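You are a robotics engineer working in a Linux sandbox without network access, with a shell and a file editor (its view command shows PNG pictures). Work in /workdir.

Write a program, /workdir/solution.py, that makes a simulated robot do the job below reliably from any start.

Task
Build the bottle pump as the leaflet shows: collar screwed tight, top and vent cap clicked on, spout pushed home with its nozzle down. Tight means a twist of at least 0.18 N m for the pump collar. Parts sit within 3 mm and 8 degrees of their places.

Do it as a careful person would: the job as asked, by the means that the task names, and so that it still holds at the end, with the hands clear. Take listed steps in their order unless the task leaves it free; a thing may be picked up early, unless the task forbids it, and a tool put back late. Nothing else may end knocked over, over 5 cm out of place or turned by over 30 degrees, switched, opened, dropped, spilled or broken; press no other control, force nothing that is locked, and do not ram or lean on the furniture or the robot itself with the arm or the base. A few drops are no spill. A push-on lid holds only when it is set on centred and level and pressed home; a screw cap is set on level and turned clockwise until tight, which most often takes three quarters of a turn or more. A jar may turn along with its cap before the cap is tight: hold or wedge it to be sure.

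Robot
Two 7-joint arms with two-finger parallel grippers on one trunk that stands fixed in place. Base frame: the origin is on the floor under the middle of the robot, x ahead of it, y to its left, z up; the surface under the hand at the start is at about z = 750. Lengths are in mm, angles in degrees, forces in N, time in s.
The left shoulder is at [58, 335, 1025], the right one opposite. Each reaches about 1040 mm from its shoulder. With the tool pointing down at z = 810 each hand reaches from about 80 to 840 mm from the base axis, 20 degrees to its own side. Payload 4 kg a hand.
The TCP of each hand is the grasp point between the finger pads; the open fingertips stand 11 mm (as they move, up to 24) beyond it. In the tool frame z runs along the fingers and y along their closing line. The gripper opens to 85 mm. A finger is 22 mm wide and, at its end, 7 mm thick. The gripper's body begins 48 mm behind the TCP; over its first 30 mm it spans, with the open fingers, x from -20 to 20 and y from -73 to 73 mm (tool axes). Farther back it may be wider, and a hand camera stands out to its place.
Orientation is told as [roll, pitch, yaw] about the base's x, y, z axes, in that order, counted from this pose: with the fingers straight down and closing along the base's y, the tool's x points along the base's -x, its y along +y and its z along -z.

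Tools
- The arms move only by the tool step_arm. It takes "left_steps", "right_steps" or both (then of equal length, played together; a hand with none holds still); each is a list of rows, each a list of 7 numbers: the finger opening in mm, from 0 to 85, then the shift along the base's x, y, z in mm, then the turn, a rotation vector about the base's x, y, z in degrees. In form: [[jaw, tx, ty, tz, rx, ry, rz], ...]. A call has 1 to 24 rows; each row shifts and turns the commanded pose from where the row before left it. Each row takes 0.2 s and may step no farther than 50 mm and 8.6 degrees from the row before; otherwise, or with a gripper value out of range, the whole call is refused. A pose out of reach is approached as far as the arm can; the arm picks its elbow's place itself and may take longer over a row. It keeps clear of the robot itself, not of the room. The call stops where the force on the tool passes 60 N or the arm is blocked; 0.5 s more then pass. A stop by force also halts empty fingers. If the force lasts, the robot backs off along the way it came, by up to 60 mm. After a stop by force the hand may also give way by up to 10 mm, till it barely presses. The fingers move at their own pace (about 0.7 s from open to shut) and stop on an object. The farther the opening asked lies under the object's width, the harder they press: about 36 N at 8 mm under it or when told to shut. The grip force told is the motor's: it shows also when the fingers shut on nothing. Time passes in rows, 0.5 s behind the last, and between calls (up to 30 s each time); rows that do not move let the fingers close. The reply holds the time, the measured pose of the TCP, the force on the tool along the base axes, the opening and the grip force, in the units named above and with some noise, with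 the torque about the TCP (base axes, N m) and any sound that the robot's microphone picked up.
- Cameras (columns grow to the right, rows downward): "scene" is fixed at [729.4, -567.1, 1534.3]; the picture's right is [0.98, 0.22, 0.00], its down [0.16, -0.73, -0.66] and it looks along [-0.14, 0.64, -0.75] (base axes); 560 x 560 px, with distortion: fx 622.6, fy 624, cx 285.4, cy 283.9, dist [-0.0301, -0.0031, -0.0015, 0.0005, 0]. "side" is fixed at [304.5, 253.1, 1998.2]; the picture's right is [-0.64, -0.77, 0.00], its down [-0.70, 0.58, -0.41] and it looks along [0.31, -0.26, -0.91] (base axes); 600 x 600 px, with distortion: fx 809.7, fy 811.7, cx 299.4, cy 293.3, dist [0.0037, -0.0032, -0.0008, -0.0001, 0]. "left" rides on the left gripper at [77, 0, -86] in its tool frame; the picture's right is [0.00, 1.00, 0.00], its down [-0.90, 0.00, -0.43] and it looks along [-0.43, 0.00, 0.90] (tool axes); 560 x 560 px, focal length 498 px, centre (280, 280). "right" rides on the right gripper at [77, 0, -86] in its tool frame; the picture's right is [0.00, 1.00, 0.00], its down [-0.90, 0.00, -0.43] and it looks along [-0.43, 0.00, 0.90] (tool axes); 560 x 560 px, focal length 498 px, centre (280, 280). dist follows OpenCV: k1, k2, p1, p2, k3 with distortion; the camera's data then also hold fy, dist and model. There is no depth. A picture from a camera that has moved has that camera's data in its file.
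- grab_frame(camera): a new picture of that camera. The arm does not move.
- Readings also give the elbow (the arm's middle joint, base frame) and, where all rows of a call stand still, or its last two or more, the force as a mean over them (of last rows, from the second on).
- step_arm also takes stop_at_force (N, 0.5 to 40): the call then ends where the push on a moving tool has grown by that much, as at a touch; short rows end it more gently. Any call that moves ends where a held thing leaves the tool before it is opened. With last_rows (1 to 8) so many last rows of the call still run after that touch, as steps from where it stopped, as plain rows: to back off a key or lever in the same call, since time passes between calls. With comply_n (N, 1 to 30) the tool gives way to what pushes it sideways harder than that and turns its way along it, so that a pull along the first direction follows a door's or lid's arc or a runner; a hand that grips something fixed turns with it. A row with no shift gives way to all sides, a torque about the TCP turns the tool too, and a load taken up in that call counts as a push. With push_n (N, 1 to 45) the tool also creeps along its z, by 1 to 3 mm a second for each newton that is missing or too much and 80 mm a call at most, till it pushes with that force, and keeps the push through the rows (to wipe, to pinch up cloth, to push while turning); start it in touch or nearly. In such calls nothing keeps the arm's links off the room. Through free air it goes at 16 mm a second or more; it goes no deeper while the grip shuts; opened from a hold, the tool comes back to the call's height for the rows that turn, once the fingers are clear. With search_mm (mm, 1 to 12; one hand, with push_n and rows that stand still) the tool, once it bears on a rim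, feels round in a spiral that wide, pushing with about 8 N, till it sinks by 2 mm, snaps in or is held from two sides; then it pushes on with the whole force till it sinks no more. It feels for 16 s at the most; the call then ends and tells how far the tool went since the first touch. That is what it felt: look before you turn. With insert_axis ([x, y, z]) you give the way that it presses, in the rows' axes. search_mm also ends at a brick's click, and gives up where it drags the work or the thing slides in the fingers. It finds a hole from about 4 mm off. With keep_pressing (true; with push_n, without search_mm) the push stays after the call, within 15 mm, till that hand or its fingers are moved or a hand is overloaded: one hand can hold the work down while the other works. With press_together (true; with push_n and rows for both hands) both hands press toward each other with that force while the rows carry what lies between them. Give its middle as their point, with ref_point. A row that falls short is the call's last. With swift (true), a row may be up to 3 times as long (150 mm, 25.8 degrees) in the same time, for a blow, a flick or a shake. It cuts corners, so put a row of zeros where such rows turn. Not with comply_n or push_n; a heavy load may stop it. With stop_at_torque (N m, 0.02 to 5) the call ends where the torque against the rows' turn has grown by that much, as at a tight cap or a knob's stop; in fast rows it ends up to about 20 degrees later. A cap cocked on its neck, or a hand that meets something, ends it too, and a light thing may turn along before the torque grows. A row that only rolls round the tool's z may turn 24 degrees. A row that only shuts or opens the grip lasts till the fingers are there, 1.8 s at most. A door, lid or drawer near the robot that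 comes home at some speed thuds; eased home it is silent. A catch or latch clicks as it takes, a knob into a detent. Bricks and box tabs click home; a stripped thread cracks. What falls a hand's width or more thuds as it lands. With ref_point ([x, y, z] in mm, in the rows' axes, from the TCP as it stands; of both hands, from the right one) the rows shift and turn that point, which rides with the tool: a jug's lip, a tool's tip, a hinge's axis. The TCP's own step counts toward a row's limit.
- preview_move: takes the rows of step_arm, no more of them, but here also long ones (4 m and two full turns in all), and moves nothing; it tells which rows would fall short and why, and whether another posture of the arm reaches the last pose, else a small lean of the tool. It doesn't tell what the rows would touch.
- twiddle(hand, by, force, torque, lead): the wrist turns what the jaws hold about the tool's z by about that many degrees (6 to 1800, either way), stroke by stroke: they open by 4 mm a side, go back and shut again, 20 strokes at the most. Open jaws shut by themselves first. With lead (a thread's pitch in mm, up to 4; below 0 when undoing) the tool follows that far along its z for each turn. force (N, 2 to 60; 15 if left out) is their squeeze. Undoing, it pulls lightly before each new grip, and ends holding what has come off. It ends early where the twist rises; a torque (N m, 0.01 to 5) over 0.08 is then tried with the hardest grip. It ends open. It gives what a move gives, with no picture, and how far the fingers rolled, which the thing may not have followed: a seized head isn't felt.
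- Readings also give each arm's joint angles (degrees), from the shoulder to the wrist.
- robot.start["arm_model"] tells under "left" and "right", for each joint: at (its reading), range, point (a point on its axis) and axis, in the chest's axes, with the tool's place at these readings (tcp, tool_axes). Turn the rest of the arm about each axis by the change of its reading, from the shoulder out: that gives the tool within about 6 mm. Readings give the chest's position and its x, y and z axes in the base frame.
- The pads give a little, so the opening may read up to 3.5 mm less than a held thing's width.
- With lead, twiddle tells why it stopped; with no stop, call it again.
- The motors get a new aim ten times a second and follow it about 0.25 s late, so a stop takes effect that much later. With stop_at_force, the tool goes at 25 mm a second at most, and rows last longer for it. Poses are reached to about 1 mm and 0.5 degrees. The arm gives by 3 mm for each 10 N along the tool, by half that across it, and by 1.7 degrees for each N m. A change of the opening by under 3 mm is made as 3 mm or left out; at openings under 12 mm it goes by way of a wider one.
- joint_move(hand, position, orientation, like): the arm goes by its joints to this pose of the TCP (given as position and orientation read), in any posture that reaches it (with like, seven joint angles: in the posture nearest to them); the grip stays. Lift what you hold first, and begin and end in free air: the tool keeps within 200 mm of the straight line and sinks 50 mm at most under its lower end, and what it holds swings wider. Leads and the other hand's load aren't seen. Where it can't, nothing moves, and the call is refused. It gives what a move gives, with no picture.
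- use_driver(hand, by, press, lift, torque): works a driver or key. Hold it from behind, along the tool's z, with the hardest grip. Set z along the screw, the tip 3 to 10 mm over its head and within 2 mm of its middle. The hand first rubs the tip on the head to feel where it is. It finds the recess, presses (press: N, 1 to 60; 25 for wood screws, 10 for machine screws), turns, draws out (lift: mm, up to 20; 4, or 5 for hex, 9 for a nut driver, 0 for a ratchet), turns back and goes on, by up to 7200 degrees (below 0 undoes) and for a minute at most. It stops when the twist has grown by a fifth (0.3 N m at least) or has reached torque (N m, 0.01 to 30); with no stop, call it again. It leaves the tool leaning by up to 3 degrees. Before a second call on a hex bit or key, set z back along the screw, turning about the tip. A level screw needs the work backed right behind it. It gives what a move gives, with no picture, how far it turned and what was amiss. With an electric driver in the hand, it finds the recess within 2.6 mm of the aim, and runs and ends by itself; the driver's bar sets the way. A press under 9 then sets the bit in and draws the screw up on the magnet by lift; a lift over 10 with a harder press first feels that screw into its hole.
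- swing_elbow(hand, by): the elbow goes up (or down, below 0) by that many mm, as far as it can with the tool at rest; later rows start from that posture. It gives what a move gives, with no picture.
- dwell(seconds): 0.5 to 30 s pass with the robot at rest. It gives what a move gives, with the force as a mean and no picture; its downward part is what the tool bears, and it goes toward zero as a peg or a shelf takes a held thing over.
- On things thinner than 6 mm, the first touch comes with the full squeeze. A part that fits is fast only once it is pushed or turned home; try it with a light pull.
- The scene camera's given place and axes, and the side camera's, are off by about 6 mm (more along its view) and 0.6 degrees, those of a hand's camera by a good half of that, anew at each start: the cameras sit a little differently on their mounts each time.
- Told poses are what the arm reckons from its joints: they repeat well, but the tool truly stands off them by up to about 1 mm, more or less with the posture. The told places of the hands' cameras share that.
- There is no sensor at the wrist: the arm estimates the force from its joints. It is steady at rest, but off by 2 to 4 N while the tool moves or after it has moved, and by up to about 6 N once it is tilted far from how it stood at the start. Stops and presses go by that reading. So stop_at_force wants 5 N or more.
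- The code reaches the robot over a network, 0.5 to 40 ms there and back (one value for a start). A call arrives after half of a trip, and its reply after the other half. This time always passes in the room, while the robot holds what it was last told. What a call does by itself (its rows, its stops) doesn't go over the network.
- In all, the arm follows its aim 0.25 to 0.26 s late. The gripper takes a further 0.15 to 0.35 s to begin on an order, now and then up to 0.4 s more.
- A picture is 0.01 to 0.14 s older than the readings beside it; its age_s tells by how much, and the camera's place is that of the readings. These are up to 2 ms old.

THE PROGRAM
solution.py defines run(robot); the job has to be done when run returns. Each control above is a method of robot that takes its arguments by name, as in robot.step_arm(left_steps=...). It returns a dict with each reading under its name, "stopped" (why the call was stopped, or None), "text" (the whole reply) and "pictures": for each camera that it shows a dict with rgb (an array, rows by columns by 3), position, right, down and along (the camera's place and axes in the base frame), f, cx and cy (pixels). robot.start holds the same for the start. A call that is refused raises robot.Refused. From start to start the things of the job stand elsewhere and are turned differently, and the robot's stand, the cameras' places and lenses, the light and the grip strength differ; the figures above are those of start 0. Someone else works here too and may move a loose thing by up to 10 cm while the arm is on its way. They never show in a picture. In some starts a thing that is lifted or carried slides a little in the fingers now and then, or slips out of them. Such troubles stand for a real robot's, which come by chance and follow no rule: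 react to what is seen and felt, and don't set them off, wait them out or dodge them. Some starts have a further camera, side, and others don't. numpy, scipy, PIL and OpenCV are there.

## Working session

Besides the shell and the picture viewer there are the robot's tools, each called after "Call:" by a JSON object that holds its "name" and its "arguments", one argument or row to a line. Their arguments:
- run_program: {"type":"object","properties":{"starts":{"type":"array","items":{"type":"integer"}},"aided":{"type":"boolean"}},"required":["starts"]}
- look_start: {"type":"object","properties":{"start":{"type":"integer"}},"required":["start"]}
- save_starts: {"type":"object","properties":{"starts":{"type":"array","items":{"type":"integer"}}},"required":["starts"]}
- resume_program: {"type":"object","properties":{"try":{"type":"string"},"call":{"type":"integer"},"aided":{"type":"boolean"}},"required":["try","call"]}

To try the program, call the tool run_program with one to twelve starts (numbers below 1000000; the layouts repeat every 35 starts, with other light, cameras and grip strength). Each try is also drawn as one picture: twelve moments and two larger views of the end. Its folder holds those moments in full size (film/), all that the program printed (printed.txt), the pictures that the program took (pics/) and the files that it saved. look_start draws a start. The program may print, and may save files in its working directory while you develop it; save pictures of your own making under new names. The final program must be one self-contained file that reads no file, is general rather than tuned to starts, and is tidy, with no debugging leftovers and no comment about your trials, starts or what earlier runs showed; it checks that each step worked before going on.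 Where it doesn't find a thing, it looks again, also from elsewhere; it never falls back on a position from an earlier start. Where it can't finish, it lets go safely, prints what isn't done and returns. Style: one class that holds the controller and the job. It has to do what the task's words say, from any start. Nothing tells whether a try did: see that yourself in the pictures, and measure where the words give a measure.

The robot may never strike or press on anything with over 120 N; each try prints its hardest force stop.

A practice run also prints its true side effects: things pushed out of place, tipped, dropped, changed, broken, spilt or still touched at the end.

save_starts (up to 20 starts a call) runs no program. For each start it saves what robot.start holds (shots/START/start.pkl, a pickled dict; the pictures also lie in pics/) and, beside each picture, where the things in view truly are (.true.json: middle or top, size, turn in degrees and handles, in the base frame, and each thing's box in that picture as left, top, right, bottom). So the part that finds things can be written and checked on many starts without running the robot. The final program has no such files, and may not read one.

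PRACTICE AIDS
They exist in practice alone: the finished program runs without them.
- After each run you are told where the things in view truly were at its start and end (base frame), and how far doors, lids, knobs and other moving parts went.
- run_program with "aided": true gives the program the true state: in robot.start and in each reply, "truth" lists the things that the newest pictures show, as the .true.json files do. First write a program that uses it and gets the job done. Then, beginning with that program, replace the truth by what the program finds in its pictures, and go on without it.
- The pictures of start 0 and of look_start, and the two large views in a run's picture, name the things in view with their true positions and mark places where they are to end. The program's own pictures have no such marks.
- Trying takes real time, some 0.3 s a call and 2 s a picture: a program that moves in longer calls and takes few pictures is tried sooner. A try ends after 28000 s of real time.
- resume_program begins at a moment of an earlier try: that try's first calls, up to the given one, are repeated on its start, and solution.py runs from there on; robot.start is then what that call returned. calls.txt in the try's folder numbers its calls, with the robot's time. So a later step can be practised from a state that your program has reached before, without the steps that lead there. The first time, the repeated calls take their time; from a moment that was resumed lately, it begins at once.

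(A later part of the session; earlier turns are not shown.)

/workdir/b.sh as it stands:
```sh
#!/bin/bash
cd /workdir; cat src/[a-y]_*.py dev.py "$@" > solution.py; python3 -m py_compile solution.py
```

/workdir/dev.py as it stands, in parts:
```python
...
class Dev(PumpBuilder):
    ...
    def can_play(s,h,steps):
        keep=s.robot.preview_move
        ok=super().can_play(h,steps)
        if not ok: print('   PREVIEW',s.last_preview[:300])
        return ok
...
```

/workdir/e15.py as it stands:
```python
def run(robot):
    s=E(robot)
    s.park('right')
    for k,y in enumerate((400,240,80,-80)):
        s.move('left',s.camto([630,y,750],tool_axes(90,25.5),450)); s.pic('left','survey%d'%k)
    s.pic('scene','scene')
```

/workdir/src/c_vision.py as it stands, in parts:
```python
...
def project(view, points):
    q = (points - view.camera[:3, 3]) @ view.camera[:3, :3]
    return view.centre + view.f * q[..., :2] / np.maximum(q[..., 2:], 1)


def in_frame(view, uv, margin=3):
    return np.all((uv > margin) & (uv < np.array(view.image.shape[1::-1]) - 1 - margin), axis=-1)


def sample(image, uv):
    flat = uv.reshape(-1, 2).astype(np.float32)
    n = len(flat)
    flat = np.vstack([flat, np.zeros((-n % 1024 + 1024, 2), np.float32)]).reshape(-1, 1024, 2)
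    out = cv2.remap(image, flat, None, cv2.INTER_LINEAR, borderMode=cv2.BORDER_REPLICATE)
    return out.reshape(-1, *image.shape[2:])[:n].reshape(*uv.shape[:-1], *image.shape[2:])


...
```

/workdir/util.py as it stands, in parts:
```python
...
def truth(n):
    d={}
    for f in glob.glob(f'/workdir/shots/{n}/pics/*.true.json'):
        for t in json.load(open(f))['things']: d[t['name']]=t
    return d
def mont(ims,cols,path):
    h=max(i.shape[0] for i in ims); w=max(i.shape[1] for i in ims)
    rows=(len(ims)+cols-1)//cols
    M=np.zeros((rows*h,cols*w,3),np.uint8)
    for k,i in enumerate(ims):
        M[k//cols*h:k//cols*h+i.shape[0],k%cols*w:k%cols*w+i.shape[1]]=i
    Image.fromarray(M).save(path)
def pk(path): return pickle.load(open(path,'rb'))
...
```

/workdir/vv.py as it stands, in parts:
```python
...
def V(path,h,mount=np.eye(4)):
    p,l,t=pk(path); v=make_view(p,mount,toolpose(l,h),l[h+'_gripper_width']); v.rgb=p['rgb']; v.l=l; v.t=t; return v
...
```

Call:
{"name": "run_program", "arguments": {
  "starts": [0,1,2,3,4,5,6,7,8,9,10,11],
  "aided": true
}}

```text
start 0: the program ran to its end; ended at 18 s after 20 calls; force stops 0; side effects: none; picture: runs/025_start0/film.png
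truly, at the start (base frame, mm): pump body middle [630.0, -94.0, 801.0], turned 100.0 degrees; pump valve middle [666.0, 177.0, 771.0], turned 101.0 degrees; pump spring middle [715.0, 18.0, 775.0], turned -2.0 degrees; spring cap middle [827.0, 109.0, 758.0], turned 88.0 degrees; pump bellows middle [670.0, 110.0, 784.0], turned 15.0 degrees; pump spout middle [694.0, -22.0, 764.0], turned -10.0 degrees; vent cap middle [661.0, 4.0, 764.0], turned 154.0 degrees; pump collar middle [748.0, -195.0, 764.0], turned -90.0 degrees; pump top middle [628.0, -190.0, 767.0], turned -90.0 degrees; pump kit tray middle [688.0, 10.0, 773.0], turned -90.0 degrees
truly, at the end (base frame, mm): pump body middle [630.0, -94.0, 801.0], turned 100.0 degrees; pump valve middle [666.0, 177.0, 771.0], turned 101.0 degrees; pump spring middle [715.0, 18.0, 775.0], turned -2.0 degrees; spring cap middle [827.0, 109.0, 758.0], turned 88.0 degrees; pump bellows middle [670.0, 110.0, 784.0], turned 15.0 degrees; pump spout middle [694.0, -22.0, 764.0], turned -10.0 degrees; vent cap middle [661.0, 4.0, 764.0], turned 154.0 degrees; pump collar middle [748.0, -195.0, 764.0], turned -90.0 degrees; pump top middle [628.0, -190.0, 767.0], turned -90.0 degrees; pump kit tray middle [688.0, 10.0, 773.0], turned -90.0 degrees; pump leaflet middle [974.0, -18.0, 883.0], turned -90.0 degrees
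   PREVIEW right hand would fall short: row 10, 11, 12, 13, 14, 15, 16, 17, 18, 19, 20, 21, 22, 23 (row 10: joint 6, 7 at its end (1 is at the shoulder); short by 7.0 mm and 8.0 degrees; another posture of the arm reaches the last pose)

start 1: the program ran to its end; ended at 22 s after 22 calls; force stops 0; side effects: none; picture: runs/025_start1/film.png
truly, at the start (base frame, mm): pump body middle [512.0, 103.0, 801.0], turned 173.0 degrees; pump valve middle [531.0, 298.0, 771.0], turned 5.0 degrees; pump spring middle [675.0, 125.0, 775.0], turned 82.0 degrees; spring cap middle [573.0, 222.0, 763.0], turned -107.0 degrees; pump bellows middle [680.0, 61.0, 784.0], turned -152.0 degrees; pump spout middle [658.0, 220.0, 781.0], turned -90.0 degrees; vent cap middle [584.0, 293.0, 764.0], turned -133.0 degrees; pump collar middle [636.0, -99.0, 764.0], turned 97.0 degrees; pump top middle [560.0, -53.0, 767.0], turned 99.0 degrees; pump kit tray middle [588.0, 60.0, 773.0], turned -90.0 degrees; pump leaflet middle [830.0, 182.0, 883.0], turned -90.0 degrees
truly, at the end (base frame, mm): pump body middle [512.0, 103.0, 801.0], turned 173.0 degrees; pump valve middle [531.0, 298.0, 771.0], turned 5.0 degrees; pump spring middle [675.0, 125.0, 775.0], turned 82.0 degrees; spring cap middle [573.0, 222.0, 763.0], turned -107.0 degrees; pump bellows middle [680.0, 61.0, 784.0], turned -152.0 degrees; pump spout middle [658.0, 220.0, 781.0], turned -90.0 degrees; vent cap middle [584.0, 293.0, 764.0], turned -133.0 degrees; pump collar middle [636.0, -99.0, 764.0], turned 97.0 degrees; pump top middle [560.0, -53.0, 767.0], turned 99.0 degrees; pump kit tray middle [588.0, 60.0, 773.0], turned -90.0 degrees; pump leaflet middle [830.0, 182.0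, 883.0], turned -90.0 degrees
   PREVIEW right hand would fall short: row 13, 14, 15, 16, 17, 18, 19, 20, 21, 22, 23 (row 13: joint 6, 7 at its end (1 is at the shoulder); short by 11.0 mm and 6.0 degrees; another posture of the arm reaches the last pose)
   PREVIEW left hand would fall short: row 8, 9, 10, 11, 12, 13, 14, 15 (row 8: joint 6, 7 at its end (1 is at the shoulder); short by 6.0 mm and 3.0 degrees; another posture of the arm reaches the last pose)

start 2: the program ran to its end; ended at 16 s after 20 calls; force stops 0; side effects: none; picture: runs/025_start2/film.png
truly, at the start (base frame, mm): pump body middle [581.0, -53.0, 801.0], turned 49.0 degrees; pump valve middle [594.0, 113.0, 771.0], turned -25.0 degrees; pump spring middle [726.0, 16.0, 775.0], turned -93.0 degrees; spring cap middle [690.0, 230.0, 763.0], turned 156.0 degrees; pump bellows middle [669.0, 155.0, 784.0], turned -62.0 degrees; pump spout middle [791.0, 235.0, 760.0], turned -117.0 degrees; vent cap middle [506.0, 49.0, 759.0], turned -20.0 degrees; pump collar middle [697.0, -213.0, 764.0], turned -163.0 degrees; pump top middle [565.0, -173.0, 767.0], turned -47.0 degrees
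truly, at the end (base frame, mm): pump body middle [581.0, -53.0, 801.0], turned 49.0 degrees; pump valve middle [594.0, 113.0, 771.0], turned -25.0 degrees; pump spring middle [726.0, 16.0, 775.0], turned -93.0 degrees; spring cap middle [690.0, 230.0, 763.0], turned 156.0 degrees; pump bellows middle [669.0, 155.0, 784.0], turned -62.0 degrees; pump spout middle [791.0, 235.0, 760.0], turned -117.0 degrees; vent cap middle [506.0, 49.0, 759.0], turned -20.0 degrees; pump collar middle [697.0, -213.0, 764.0], turned -163.0 degrees; pump top middle [565.0, -173.0, 767.0], turned -47.0 degrees; pump kit tray middle [662.0, 10.0, 773.0], turned -92.0 degrees; pump leaflet middle [921.0, -8.0, 883.0], turned -87.0 degrees
   PREVIEW right hand would fall short: row 11, 12, 13, 14, 15, 16, 17, 18, 19, 20, 21, 22, 23 (row 11: joint 6, 7 at its end (1 is at the shoulder); short by 10.0 mm and 7.0 degrees; another posture of the arm reaches the last pose)

start 3: the program ran to its end; ended at 18 s after 20 calls; force stops 0; side effects: none; picture: runs/025_start3/film.png
truly, at the start (base frame, mm): pump body middle [551.0, 54.0, 801.0], turned -166.0 degrees; pump valve middle [454.0, 202.0, 766.0], turned -110.0 degrees; pump spring middle [644.0, 43.0, 775.0], turned 157.0 degrees; spring cap middle [731.0, 90.0, 758.0], turned -44.0 degrees; pump bellows middle [658.0, -40.0, 784.0], turned -90.0 degrees; pump spout middle [689.0, 169.0, 768.0], turned 172.0 degrees; vent cap middle [459.0, -25.0, 759.0], turned -69.0 degrees; pump collar middle [634.0, -124.0, 764.0], turned 87.0 degrees; pump top middle [507.0, -105.0, 767.0], turned -87.0 degrees; pump kit tray middle [588.0, 60.0, 773.0], turned -90.0 degrees
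truly, at the end (base frame, mm): pump body middle [551.0, 54.0, 801.0], turned -166.0 degrees; pump valve middle [454.0, 202.0, 766.0], turned -110.0 degrees; pump spring middle [644.0, 43.0, 775.0], turned 157.0 degrees; spring cap middle [731.0, 90.0, 758.0], turned -44.0 degrees; pump bellows middle [658.0, -40.0, 784.0], turned -90.0 degrees; pump spout middle [689.0, 169.0, 768.0], turned 172.0 degrees; vent cap middle [459.0, -25.0, 759.0], turned -69.0 degrees; pump collar middle [634.0, -124.0, 764.0], turned 87.0 degrees; pump top middle [507.0, -105.0, 767.0], turned -87.0 degrees; pump leaflet middle [871.0, 28.0, 883.0], turned -89.0 degrees; pump kit tray middle [588.0, 60.0, 773.0], turned -90.0 degrees
   PREVIEW right hand would fall short: row 10, 11, 12, 13, 14, 15, 16, 17, 18, 19, 20, 21, 22, 23 (row 10: joint 6, 7 at its end (1 is at the shoulder); short by 7.0 mm and 6.0 degrees; another posture of the arm reaches the last pose)

start 4: the program ran to its end; ended at 16 s after 20 calls; force stops 0; side effects: none; picture: runs/025_start4/film.png
truly, at the start (base frame, mm): pump body middle [632.0, 34.0, 801.0], turned -5.0 degrees; pump valve middle [643.0, 333.0, 766.0], turned 9.0 degrees; pump spring middle [690.0, 177.0, 775.0], turned -112.0 degrees; spring cap middle [764.0, 103.0, 763.0], turned -115.0 degrees; pump bellows middle [775.0, -19.0, 784.0], turned 49.0 degrees; pump spout middle [789.0, 275.0, 770.0], turned -98.0 degrees; vent cap middle [646.0, 268.0, 764.0], turned 21.0 degrees; pump collar middle [751.0, -112.0, 764.0], turned 34.0 degrees; pump top middle [636.0, -101.0, 767.0], turned -55.0 degrees
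truly, at the end (base frame, mm): pump body middle [632.0, 34.0, 801.0], turned -5.0 degrees; pump valve middle [643.0, 333.0, 766.0], turned 9.0 degrees; pump spring middle [690.0, 177.0, 775.0], turned -112.0 degrees; spring cap middle [764.0, 103.0, 763.0], turned -115.0 degrees; pump bellows middle [775.0, -19.0, 784.0], turned 49.0 degrees; pump spout middle [789.0, 275.0, 770.0], turned -98.0 degrees; vent cap middle [646.0, 268.0, 764.0], turned 21.0 degrees; pump collar middle [751.0, -112.0, 764.0], turned 34.0 degrees; pump top middle [636.0, -101.0, 767.0], turned -55.0 degrees; pump kit tray middle [696.0, 28.0, 773.0], turned -81.0 degrees; pump leaflet middle [978.0, 78.0, 883.0], turned -89.0 degrees
   PREVIEW right hand would fall short: row 12, 13, 14, 15, 16, 17, 18, 19, 20, 21, 22, 23 (row 12: joint 6, 7 at its end (1 is at the shoulder); short by 7.0 mm and 4.0 degrees; another posture of the arm reaches the last pose)

start 5: the program ran to its end; ended at 16 s after 20 calls; force stops 0; side effects: none; picture: runs/025_start5/film.png
truly, at the start (base frame, mm): pump body middle [642.0, 77.0, 801.0], turned -24.0 degrees; pump valve middle [630.0, 243.0, 771.0], turned 80.0 degrees; pump spring middle [847.0, 188.0, 770.0], turned 74.0 degrees; spring cap middle [681.0, 229.0, 763.0], turned -60.0 degrees; pump bellows middle [757.0, 109.0, 784.0], turned 171.0 degrees; pump spout middle [758.0, 270.0, 781.0], turned -90.0 degrees; vent cap middle [581.0, 182.0, 764.0], turned -137.0 degrees; pump collar middle [719.0, -66.0, 764.0], turned 155.0 degrees; pump top middle [609.0, -119.0, 767.0], turned -32.0 degrees
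truly, at the end (base frame, mm): pump body middle [642.0, 77.0, 801.0], turned -24.0 degrees; pump valve middle [630.0, 243.0, 771.0], turned 80.0 degrees; pump spring middle [847.0, 188.0, 770.0], turned 74.0 degrees; spring cap middle [681.0, 229.0, 763.0], turned -60.0 degrees; pump bellows middle [757.0, 109.0, 784.0], turned 171.0 degrees; pump spout middle [758.0, 270.0, 781.0], turned -90.0 degrees; vent cap middle [581.0, 182.0, 764.0], turned -137.0 degrees; pump collar middle [719.0, -66.0, 764.0], turned 155.0 degrees; pump top middle [609.0, -119.0, 767.0], turned -32.0 degrees; pump kit tray middle [688.0, 110.0, 773.0], turned -90.0 degrees
   PREVIEW right hand would fall short: row 11, 12, 13, 14, 15, 16, 17, 18, 19, 20, 21, 22, 23 (row 11: joint 6, 7 at its end (1 is at the shoulder); short by 9.0 mm and 6.0 degrees; another posture of the arm reaches the last pose)

start 6: the program ran to its end; ended at 18 s after 20 calls; force stops 0; side effects: none; picture: runs/025_start6/film.png
truly, at the start (base frame, mm): pump body middle [544.0, -17.0, 801.0], turned -166.0 degrees; pump valve middle [662.0, 275.0, 771.0], turned 56.0 degrees; pump spring middle [676.0, 213.0, 775.0], turned -157.0 degrees; spring cap middle [607.0, 210.0, 763.0], turned -72.0 degrees; pump bellows middle [598.0, -103.0, 784.0], turned -88.0 degrees; pump spout middle [659.0, 89.0, 769.0], turned -50.0 degrees; vent cap middle [521.0, 55.0, 764.0], turned 69.0 degrees; pump collar middle [658.0, -182.0, 764.0], turned 21.0 degrees; pump top middle [552.0, -181.0, 767.0], turned -46.0 degrees; pump kit tray middle [579.0, 29.0, 773.0], turned -90.0 degrees
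truly, at the end (base frame, mm): pump body middle [544.0, -17.0, 801.0], turned -166.0 degrees; pump valve middle [662.0, 275.0, 771.0], turned 56.0 degrees; pump spring middle [676.0, 213.0, 775.0], turned -157.0 degrees; spring cap middle [607.0, 210.0, 763.0], turned -72.0 degrees; pump bellows middle [598.0, -103.0, 784.0], turned -88.0 degrees; pump spout middle [659.0, 89.0, 769.0], turned -50.0 degrees; vent cap middle [521.0, 55.0, 764.0], turned 69.0 degrees; pump collar middle [658.0, -182.0, 764.0], turned 21.0 degrees; pump top middle [552.0, -181.0, 767.0], turned -46.0 degrees; pump leaflet middle [845.0, 33.0, 883.0], turned -90.0 degrees; pump kit tray middle [579.0, 29.0, 773.0], turned -90.0 degrees
   PREVIEW right hand would fall short: row 11, 12, 13, 14, 15, 16, 17, 18, 19, 20, 21, 22, 23 (row 11: joint 6, 7 at its end (1 is at the shoulder); short by 5.0 mm and 4.0 degrees; another posture of the arm reaches the last pose)

start 7: the program ran to its end; ended at 18 s after 20 calls; force stops 0; side effects: none; picture: runs/025_start7/film.png
truly, at the start (base frame, mm): pump body middle [551.0, 71.0, 801.0], turned -95.0 degrees; pump valve middle [567.0, 145.0, 771.0], turned 47.0 degrees; pump spring middle [595.0, 224.0, 775.0], turned -136.0 degrees; spring cap middle [685.0, 62.0, 764.0], turned -132.0 degrees; pump bellows middle [656.0, 1.0, 784.0], turned 80.0 degrees; pump spout middle [636.0, 189.0, 764.0], turned -27.0 degrees; vent cap middle [506.0, 363.0, 759.0], turned 43.0 degrees; pump collar middle [606.0, -78.0, 764.0], turned -38.0 degrees; pump top middle [513.0, -28.0, 767.0], turned 109.0 degrees; pump kit tray middle [581.0, 67.0, 773.0], turned -95.0 degrees
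truly, at the end (base frame, mm): pump body middle [551.0, 71.0, 801.0], turned -95.0 degrees; pump valve middle [567.0, 145.0, 771.0], turned 47.0 degrees; pump spring middle [595.0, 224.0, 775.0], turned -136.0 degrees; spring cap middle [685.0, 62.0, 764.0], turned -132.0 degrees; pump bellows middle [656.0, 1.0, 784.0], turned 80.0 degrees; pump spout middle [636.0, 189.0, 764.0], turned -27.0 degrees; vent cap middle [506.0, 363.0, 759.0], turned 43.0 degrees; pump collar middle [606.0, -78.0, 764.0], turned -38.0 degrees; pump top middle [513.0, -28.0, 767.0], turned 109.0 degrees; pump kit tray middle [581.0, 67.0, 773.0], turned -95.0 degrees; pump leaflet middle [866.0, 177.0, 883.0], turned -91.0 degrees
   PREVIEW right hand would fall short: row 12, 13, 14, 15, 16, 17, 18, 19, 20, 21, 22, 23 (row 12: joint 6, 7 at its end (1 is at the shoulder); short by 12.0 mm and 8.0 degrees; another posture of the arm reaches the last pose)

start 8: the program ran to its end; ended at 18 s after 20 calls; force stops 0; side effects: none; picture: runs/025_start8/film.png
truly, at the start (base frame, mm): pump body middle [623.0, 117.0, 801.0], turned -71.0 degrees; pump valve middle [659.0, 298.0, 771.0], turned 169.0 degrees; pump spring middle [709.0, 383.0, 775.0], turned -150.0 degrees; spring cap middle [792.0, 194.0, 764.0], turned 137.0 degrees; pump bellows middle [726.0, 178.0, 784.0], turned 110.0 degrees; pump spout middle [809.0, 287.0, 761.0], turned -64.0 degrees; vent cap middle [660.0, 248.0, 764.0], turned 177.0 degrees; pump collar middle [770.0, -47.0, 764.0], turned 127.0 degrees; pump top middle [650.0, -40.0, 767.0], turned -94.0 degrees; pump kit tray middle [688.0, 160.0, 773.0], turned -90.0 degrees
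truly, at the end (base frame, mm): pump body middle [623.0, 117.0, 801.0], turned -71.0 degrees; pump valve middle [659.0, 298.0, 771.0], turned 169.0 degrees; pump spring middle [709.0, 383.0, 775.0], turned -150.0 degrees; spring cap middle [792.0, 194.0, 764.0], turned 137.0 degrees; pump bellows middle [726.0, 178.0, 784.0], turned 110.0 degrees; pump spout middle [809.0, 287.0, 761.0], turned -64.0 degrees; vent cap middle [660.0, 248.0, 764.0], turned 177.0 degrees; pump collar middle [770.0, -47.0, 764.0], turned 127.0 degrees; pump top middle [650.0, -40.0, 767.0], turned -94.0 degrees; pump kit tray middle [688.0, 160.0, 773.0], turned -90.0 degrees
   PREVIEW right hand would fall short: row 12, 13, 14, 15, 16, 17, 18, 19, 20, 21, 22, 23 (row 12: joint 6, 7 at its end (1 is at the shoulder); short by 13.0 mm and 7.0 degrees; another posture of the arm reaches the last pose)

start 9: the program ran to its end; ended at 17 s after 20 calls; force stops 0; side effects: none; picture: runs/025_start9/film.png
truly, at the start (base frame, mm): pump body middle [617.0, 4.0, 801.0], turned -19.0 degrees; pump valve middle [635.0, 196.0, 771.0], turned -62.0 degrees; pump spring middle [679.0, -95.0, 775.0], turned 17.0 degrees; spring cap middle [836.0, 158.0, 758.0], turned -40.0 degrees; pump bellows middle [736.0, 36.0, 784.0], turned 56.0 degrees; pump spout middle [754.0, 162.0, 781.0], turned -89.0 degrees; vent cap middle [615.0, 93.0, 764.0], turned -126.0 degrees; pump collar middle [710.0, -196.0, 764.0], turned 28.0 degrees; pump top middle [603.0, -138.0, 767.0], turned 52.0 degrees; pump kit tray middle [685.0, 2.0, 773.0], turned -89.0 degrees
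truly, at the end (base frame, mm): pump body middle [617.0, 4.0, 801.0], turned -19.0 degrees; pump valve middle [635.0, 196.0, 771.0], turned -62.0 degrees; pump spring middle [679.0, -95.0, 775.0], turned 17.0 degrees; spring cap middle [836.0, 158.0, 758.0], turned -40.0 degrees; pump bellows middle [736.0, 36.0, 784.0], turned 56.0 degrees; pump spout middle [754.0, 162.0, 781.0], turned -89.0 degrees; vent cap middle [615.0, 93.0, 764.0], turned -126.0 degrees; pump collar middle [710.0, -196.0, 764.0], turned 28.0 degrees; pump top middle [603.0, -138.0, 767.0], turned 52.0 degrees; pump kit tray middle [685.0, 2.0, 773.0], turned -89.0 degrees; pump leaflet middle [977.0, 35.0, 883.0], turned -90.0 degrees
   PREVIEW right hand would fall short: row 11, 12, 13, 14, 15, 16, 17, 18, 19, 20, 21, 22, 23 (row 11: joint 6, 7 at its end (1 is at the shoulder); short by 6.0 mm and 5.0 degrees; another posture of the arm reaches the last pose)

start 10: the program ran to its end; ended at 16 s after 20 calls; force stops 0; side effects: none; picture: runs/025_start10/film.png
truly, at the start (base frame, mm): pump body middle [609.0, 107.0, 801.0], turned -111.0 degrees; pump valve middle [504.0, 183.0, 766.0], turned -15.0 degrees; pump spring middle [790.0, 200.0, 770.0], turned 44.0 degrees; spring cap middle [720.0, 241.0, 763.0], turned 37.0 degrees; pump bellows middle [706.0, -75.0, 784.0], turned -111.0 degrees; pump spout middle [704.0, 137.0, 764.0], turned -87.0 degrees; vent cap middle [503.0, -12.0, 759.0], turned 50.0 degrees; pump collar middle [620.0, -55.0, 764.0], turned 19.0 degrees; pump top middle [727.0, -166.0, 767.0], turned 137.0 degrees; pump kit tray middle [638.0, 60.0, 773.0], turned -90.0 degrees
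truly, at the end (base frame, mm): pump body middle [609.0, 107.0, 801.0], turned -111.0 degrees; pump valve middle [504.0, 183.0, 766.0], turned -15.0 degrees; pump spring middle [790.0, 200.0, 770.0], turned 44.0 degrees; spring cap middle [720.0, 241.0, 763.0], turned 37.0 degrees; pump bellows middle [706.0, -75.0, 784.0], turned -111.0 degrees; pump spout middle [704.0, 137.0, 764.0], turned -87.0 degrees; vent cap middle [503.0, -12.0, 759.0], turned 50.0 degrees; pump collar middle [620.0, -55.0, 764.0], turned 19.0 degrees; pump top middle [727.0, -166.0, 767.0], turned 137.0 degrees; pump kit tray middle [638.0, 60.0, 773.0], turned -90.0 degrees; pump leaflet middle [928.0, 88.0, 883.0], turned -89.0 degrees
   PREVIEW right hand would fall short: row 11, 12, 13, 14, 15, 16, 17, 18, 19, 20, 21, 22, 23 (row 11: joint 6, 7 at its end (1 is at the shoulder); short by 11.0 mm and 8.0 degrees; another posture of the arm reaches the last pose)

start 11: the program ran to its end; ended at 17 s after 20 calls; force stops 0; side effects: none; picture: runs/025_start11/film.png
truly, at the start (base frame, mm): pump body middle [559.0, -41.0, 801.0], turned 104.0 degrees; pump valve middle [605.0, 207.0, 771.0], turned 87.0 degrees; pump spring middle [631.0, 54.0, 775.0], turned -90.0 degrees; spring cap middle [789.0, 5.0, 758.0], turned 161.0 degrees; pump bellows middle [712.0, 19.0, 784.0], turned -180.0 degrees; pump spout middle [708.0, 120.0, 781.0], turned -90.0 degrees; vent cap middle [538.0, -131.0, 764.0], turned 164.0 degrees; pump collar middle [703.0, -192.0, 764.0], turned 67.0 degrees; pump top middle [575.0, -205.0, 767.0], turned -13.0 degrees; pump kit tray middle [638.0, -40.0, 773.0], turned -90.0 degrees
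truly, at the end (base frame, mm): pump body middle [559.0, -41.0, 801.0], turned 104.0 degrees; pump valve middle [605.0, 207.0, 771.0], turned 87.0 degrees; pump spring middle [631.0, 54.0, 775.0], turned -90.0 degrees; spring cap middle [789.0, 5.0, 758.0], turned 161.0 degrees; pump bellows middle [712.0, 19.0, 784.0], turned -180.0 degrees; pump spout middle [708.0, 120.0, 781.0], turned -90.0 degrees; vent cap middle [538.0, -131.0, 764.0], turned 164.0 degrees; pump collar middle [703.0, -192.0, 764.0], turned 67.0 degrees; pump top middle [575.0, -205.0, 767.0], turned -13.0 degrees; pump kit tray middle [638.0, -40.0, 773.0], turned -90.0 degrees; pump leaflet middle [929.0, -44.0, 883.0], turned -88.0 degrees
   PREVIEW right hand would fall short: row 11, 12, 13, 14, 15, 16, 17, 18, 19, 20, 21, 22, 23 (row 11: joint 6, 7 at its end (1 is at the shoulder); short by 8.0 mm and 7.0 degrees; another posture of the arm reaches the last pose)
```

```bash
cd /workdir; python3 - <<'E'
from vv import *
ims=[]
for n in (2,7,8):
    for k in range(4): ims.append(cv2.resize(np.asarray(pk(f'runs/025_start{n}/survey{k}.pkl')[0]['rgb']),(420,420),interpolation=cv2.INTER_AREA))
mont(ims,4,'v/a.png')
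E
```

```text
(no output)
```

View /workdir/v/a.png

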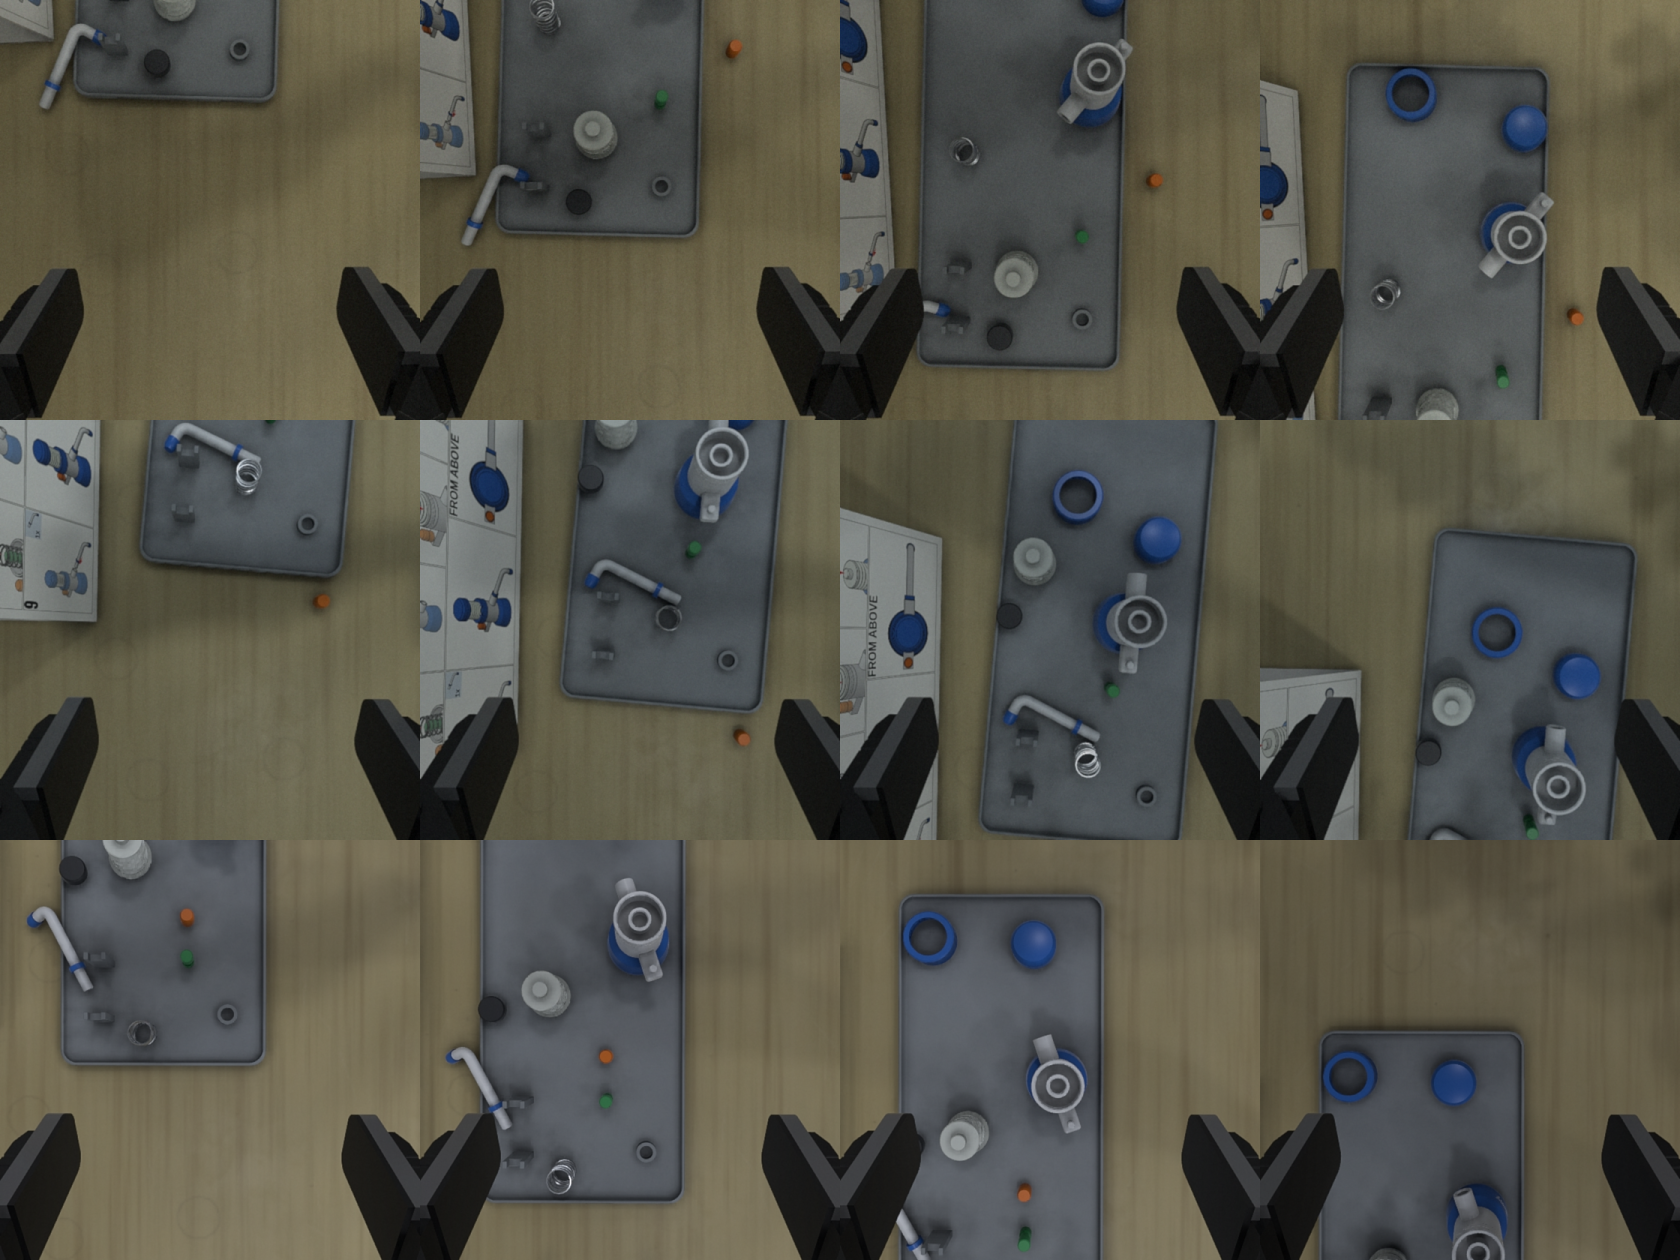

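```bash
cd /workdir; sed -i 's/\[630,y,750\]/[655,y,750]/' e15.py; sed -i "s/        if not ok: print('   PREVIEW'/        if not ok and getattr(s,'loud',0): print('   PREVIEW'/" dev.py; ./b.sh ex.py e15.py; python3 - <<'E'
from vv import *
np.set_printoptions(precision=2,suppress=True,linewidth=200)
res={}
for n in range(12):
    t=truth(n)
    for k in range(4):
        v=V(f'runs/025_start{n}/survey{k}.pkl','left')
        L=np.log(cv2.GaussianBlur(v.image,(0,0),1)+8)
        tr=v.t['pump kit tray']['centre']
        pts={a:np.array([*t[a]['centre'][:2],t[a]['foot_top_z'][1]]) for a in ('vent cap','pump valve','spring cap','pump top','pump bellows')}
        pts['tray']=np.array([tr[0]-20,tr[1]-100,755]); pts['wood']=np.array([tr[0]-160,tr[1]+20,750])
        for a,p in pts.items():
            uv=project(v,p[None])
            if in_frame(v,uv,10)[0] and uv[0,1]<340:
                c=sample(L,uv)[0]; res.setdefault(a,[]).append([c[0]-c[1],c[2]-c[1],np.exp(c[1])-8,np.exp(c[2])-8])
for a,r in res.items():
    r=np.array(r); print(a,len(r),*[np.percentile(r[:,i],[0,15,50,85,100]) for i in range(4)])
E
```

```text
Traceback (most recent call last):
  File "<stdin>", line 9, in <module>
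KeyError: 'pump kit tray'
```

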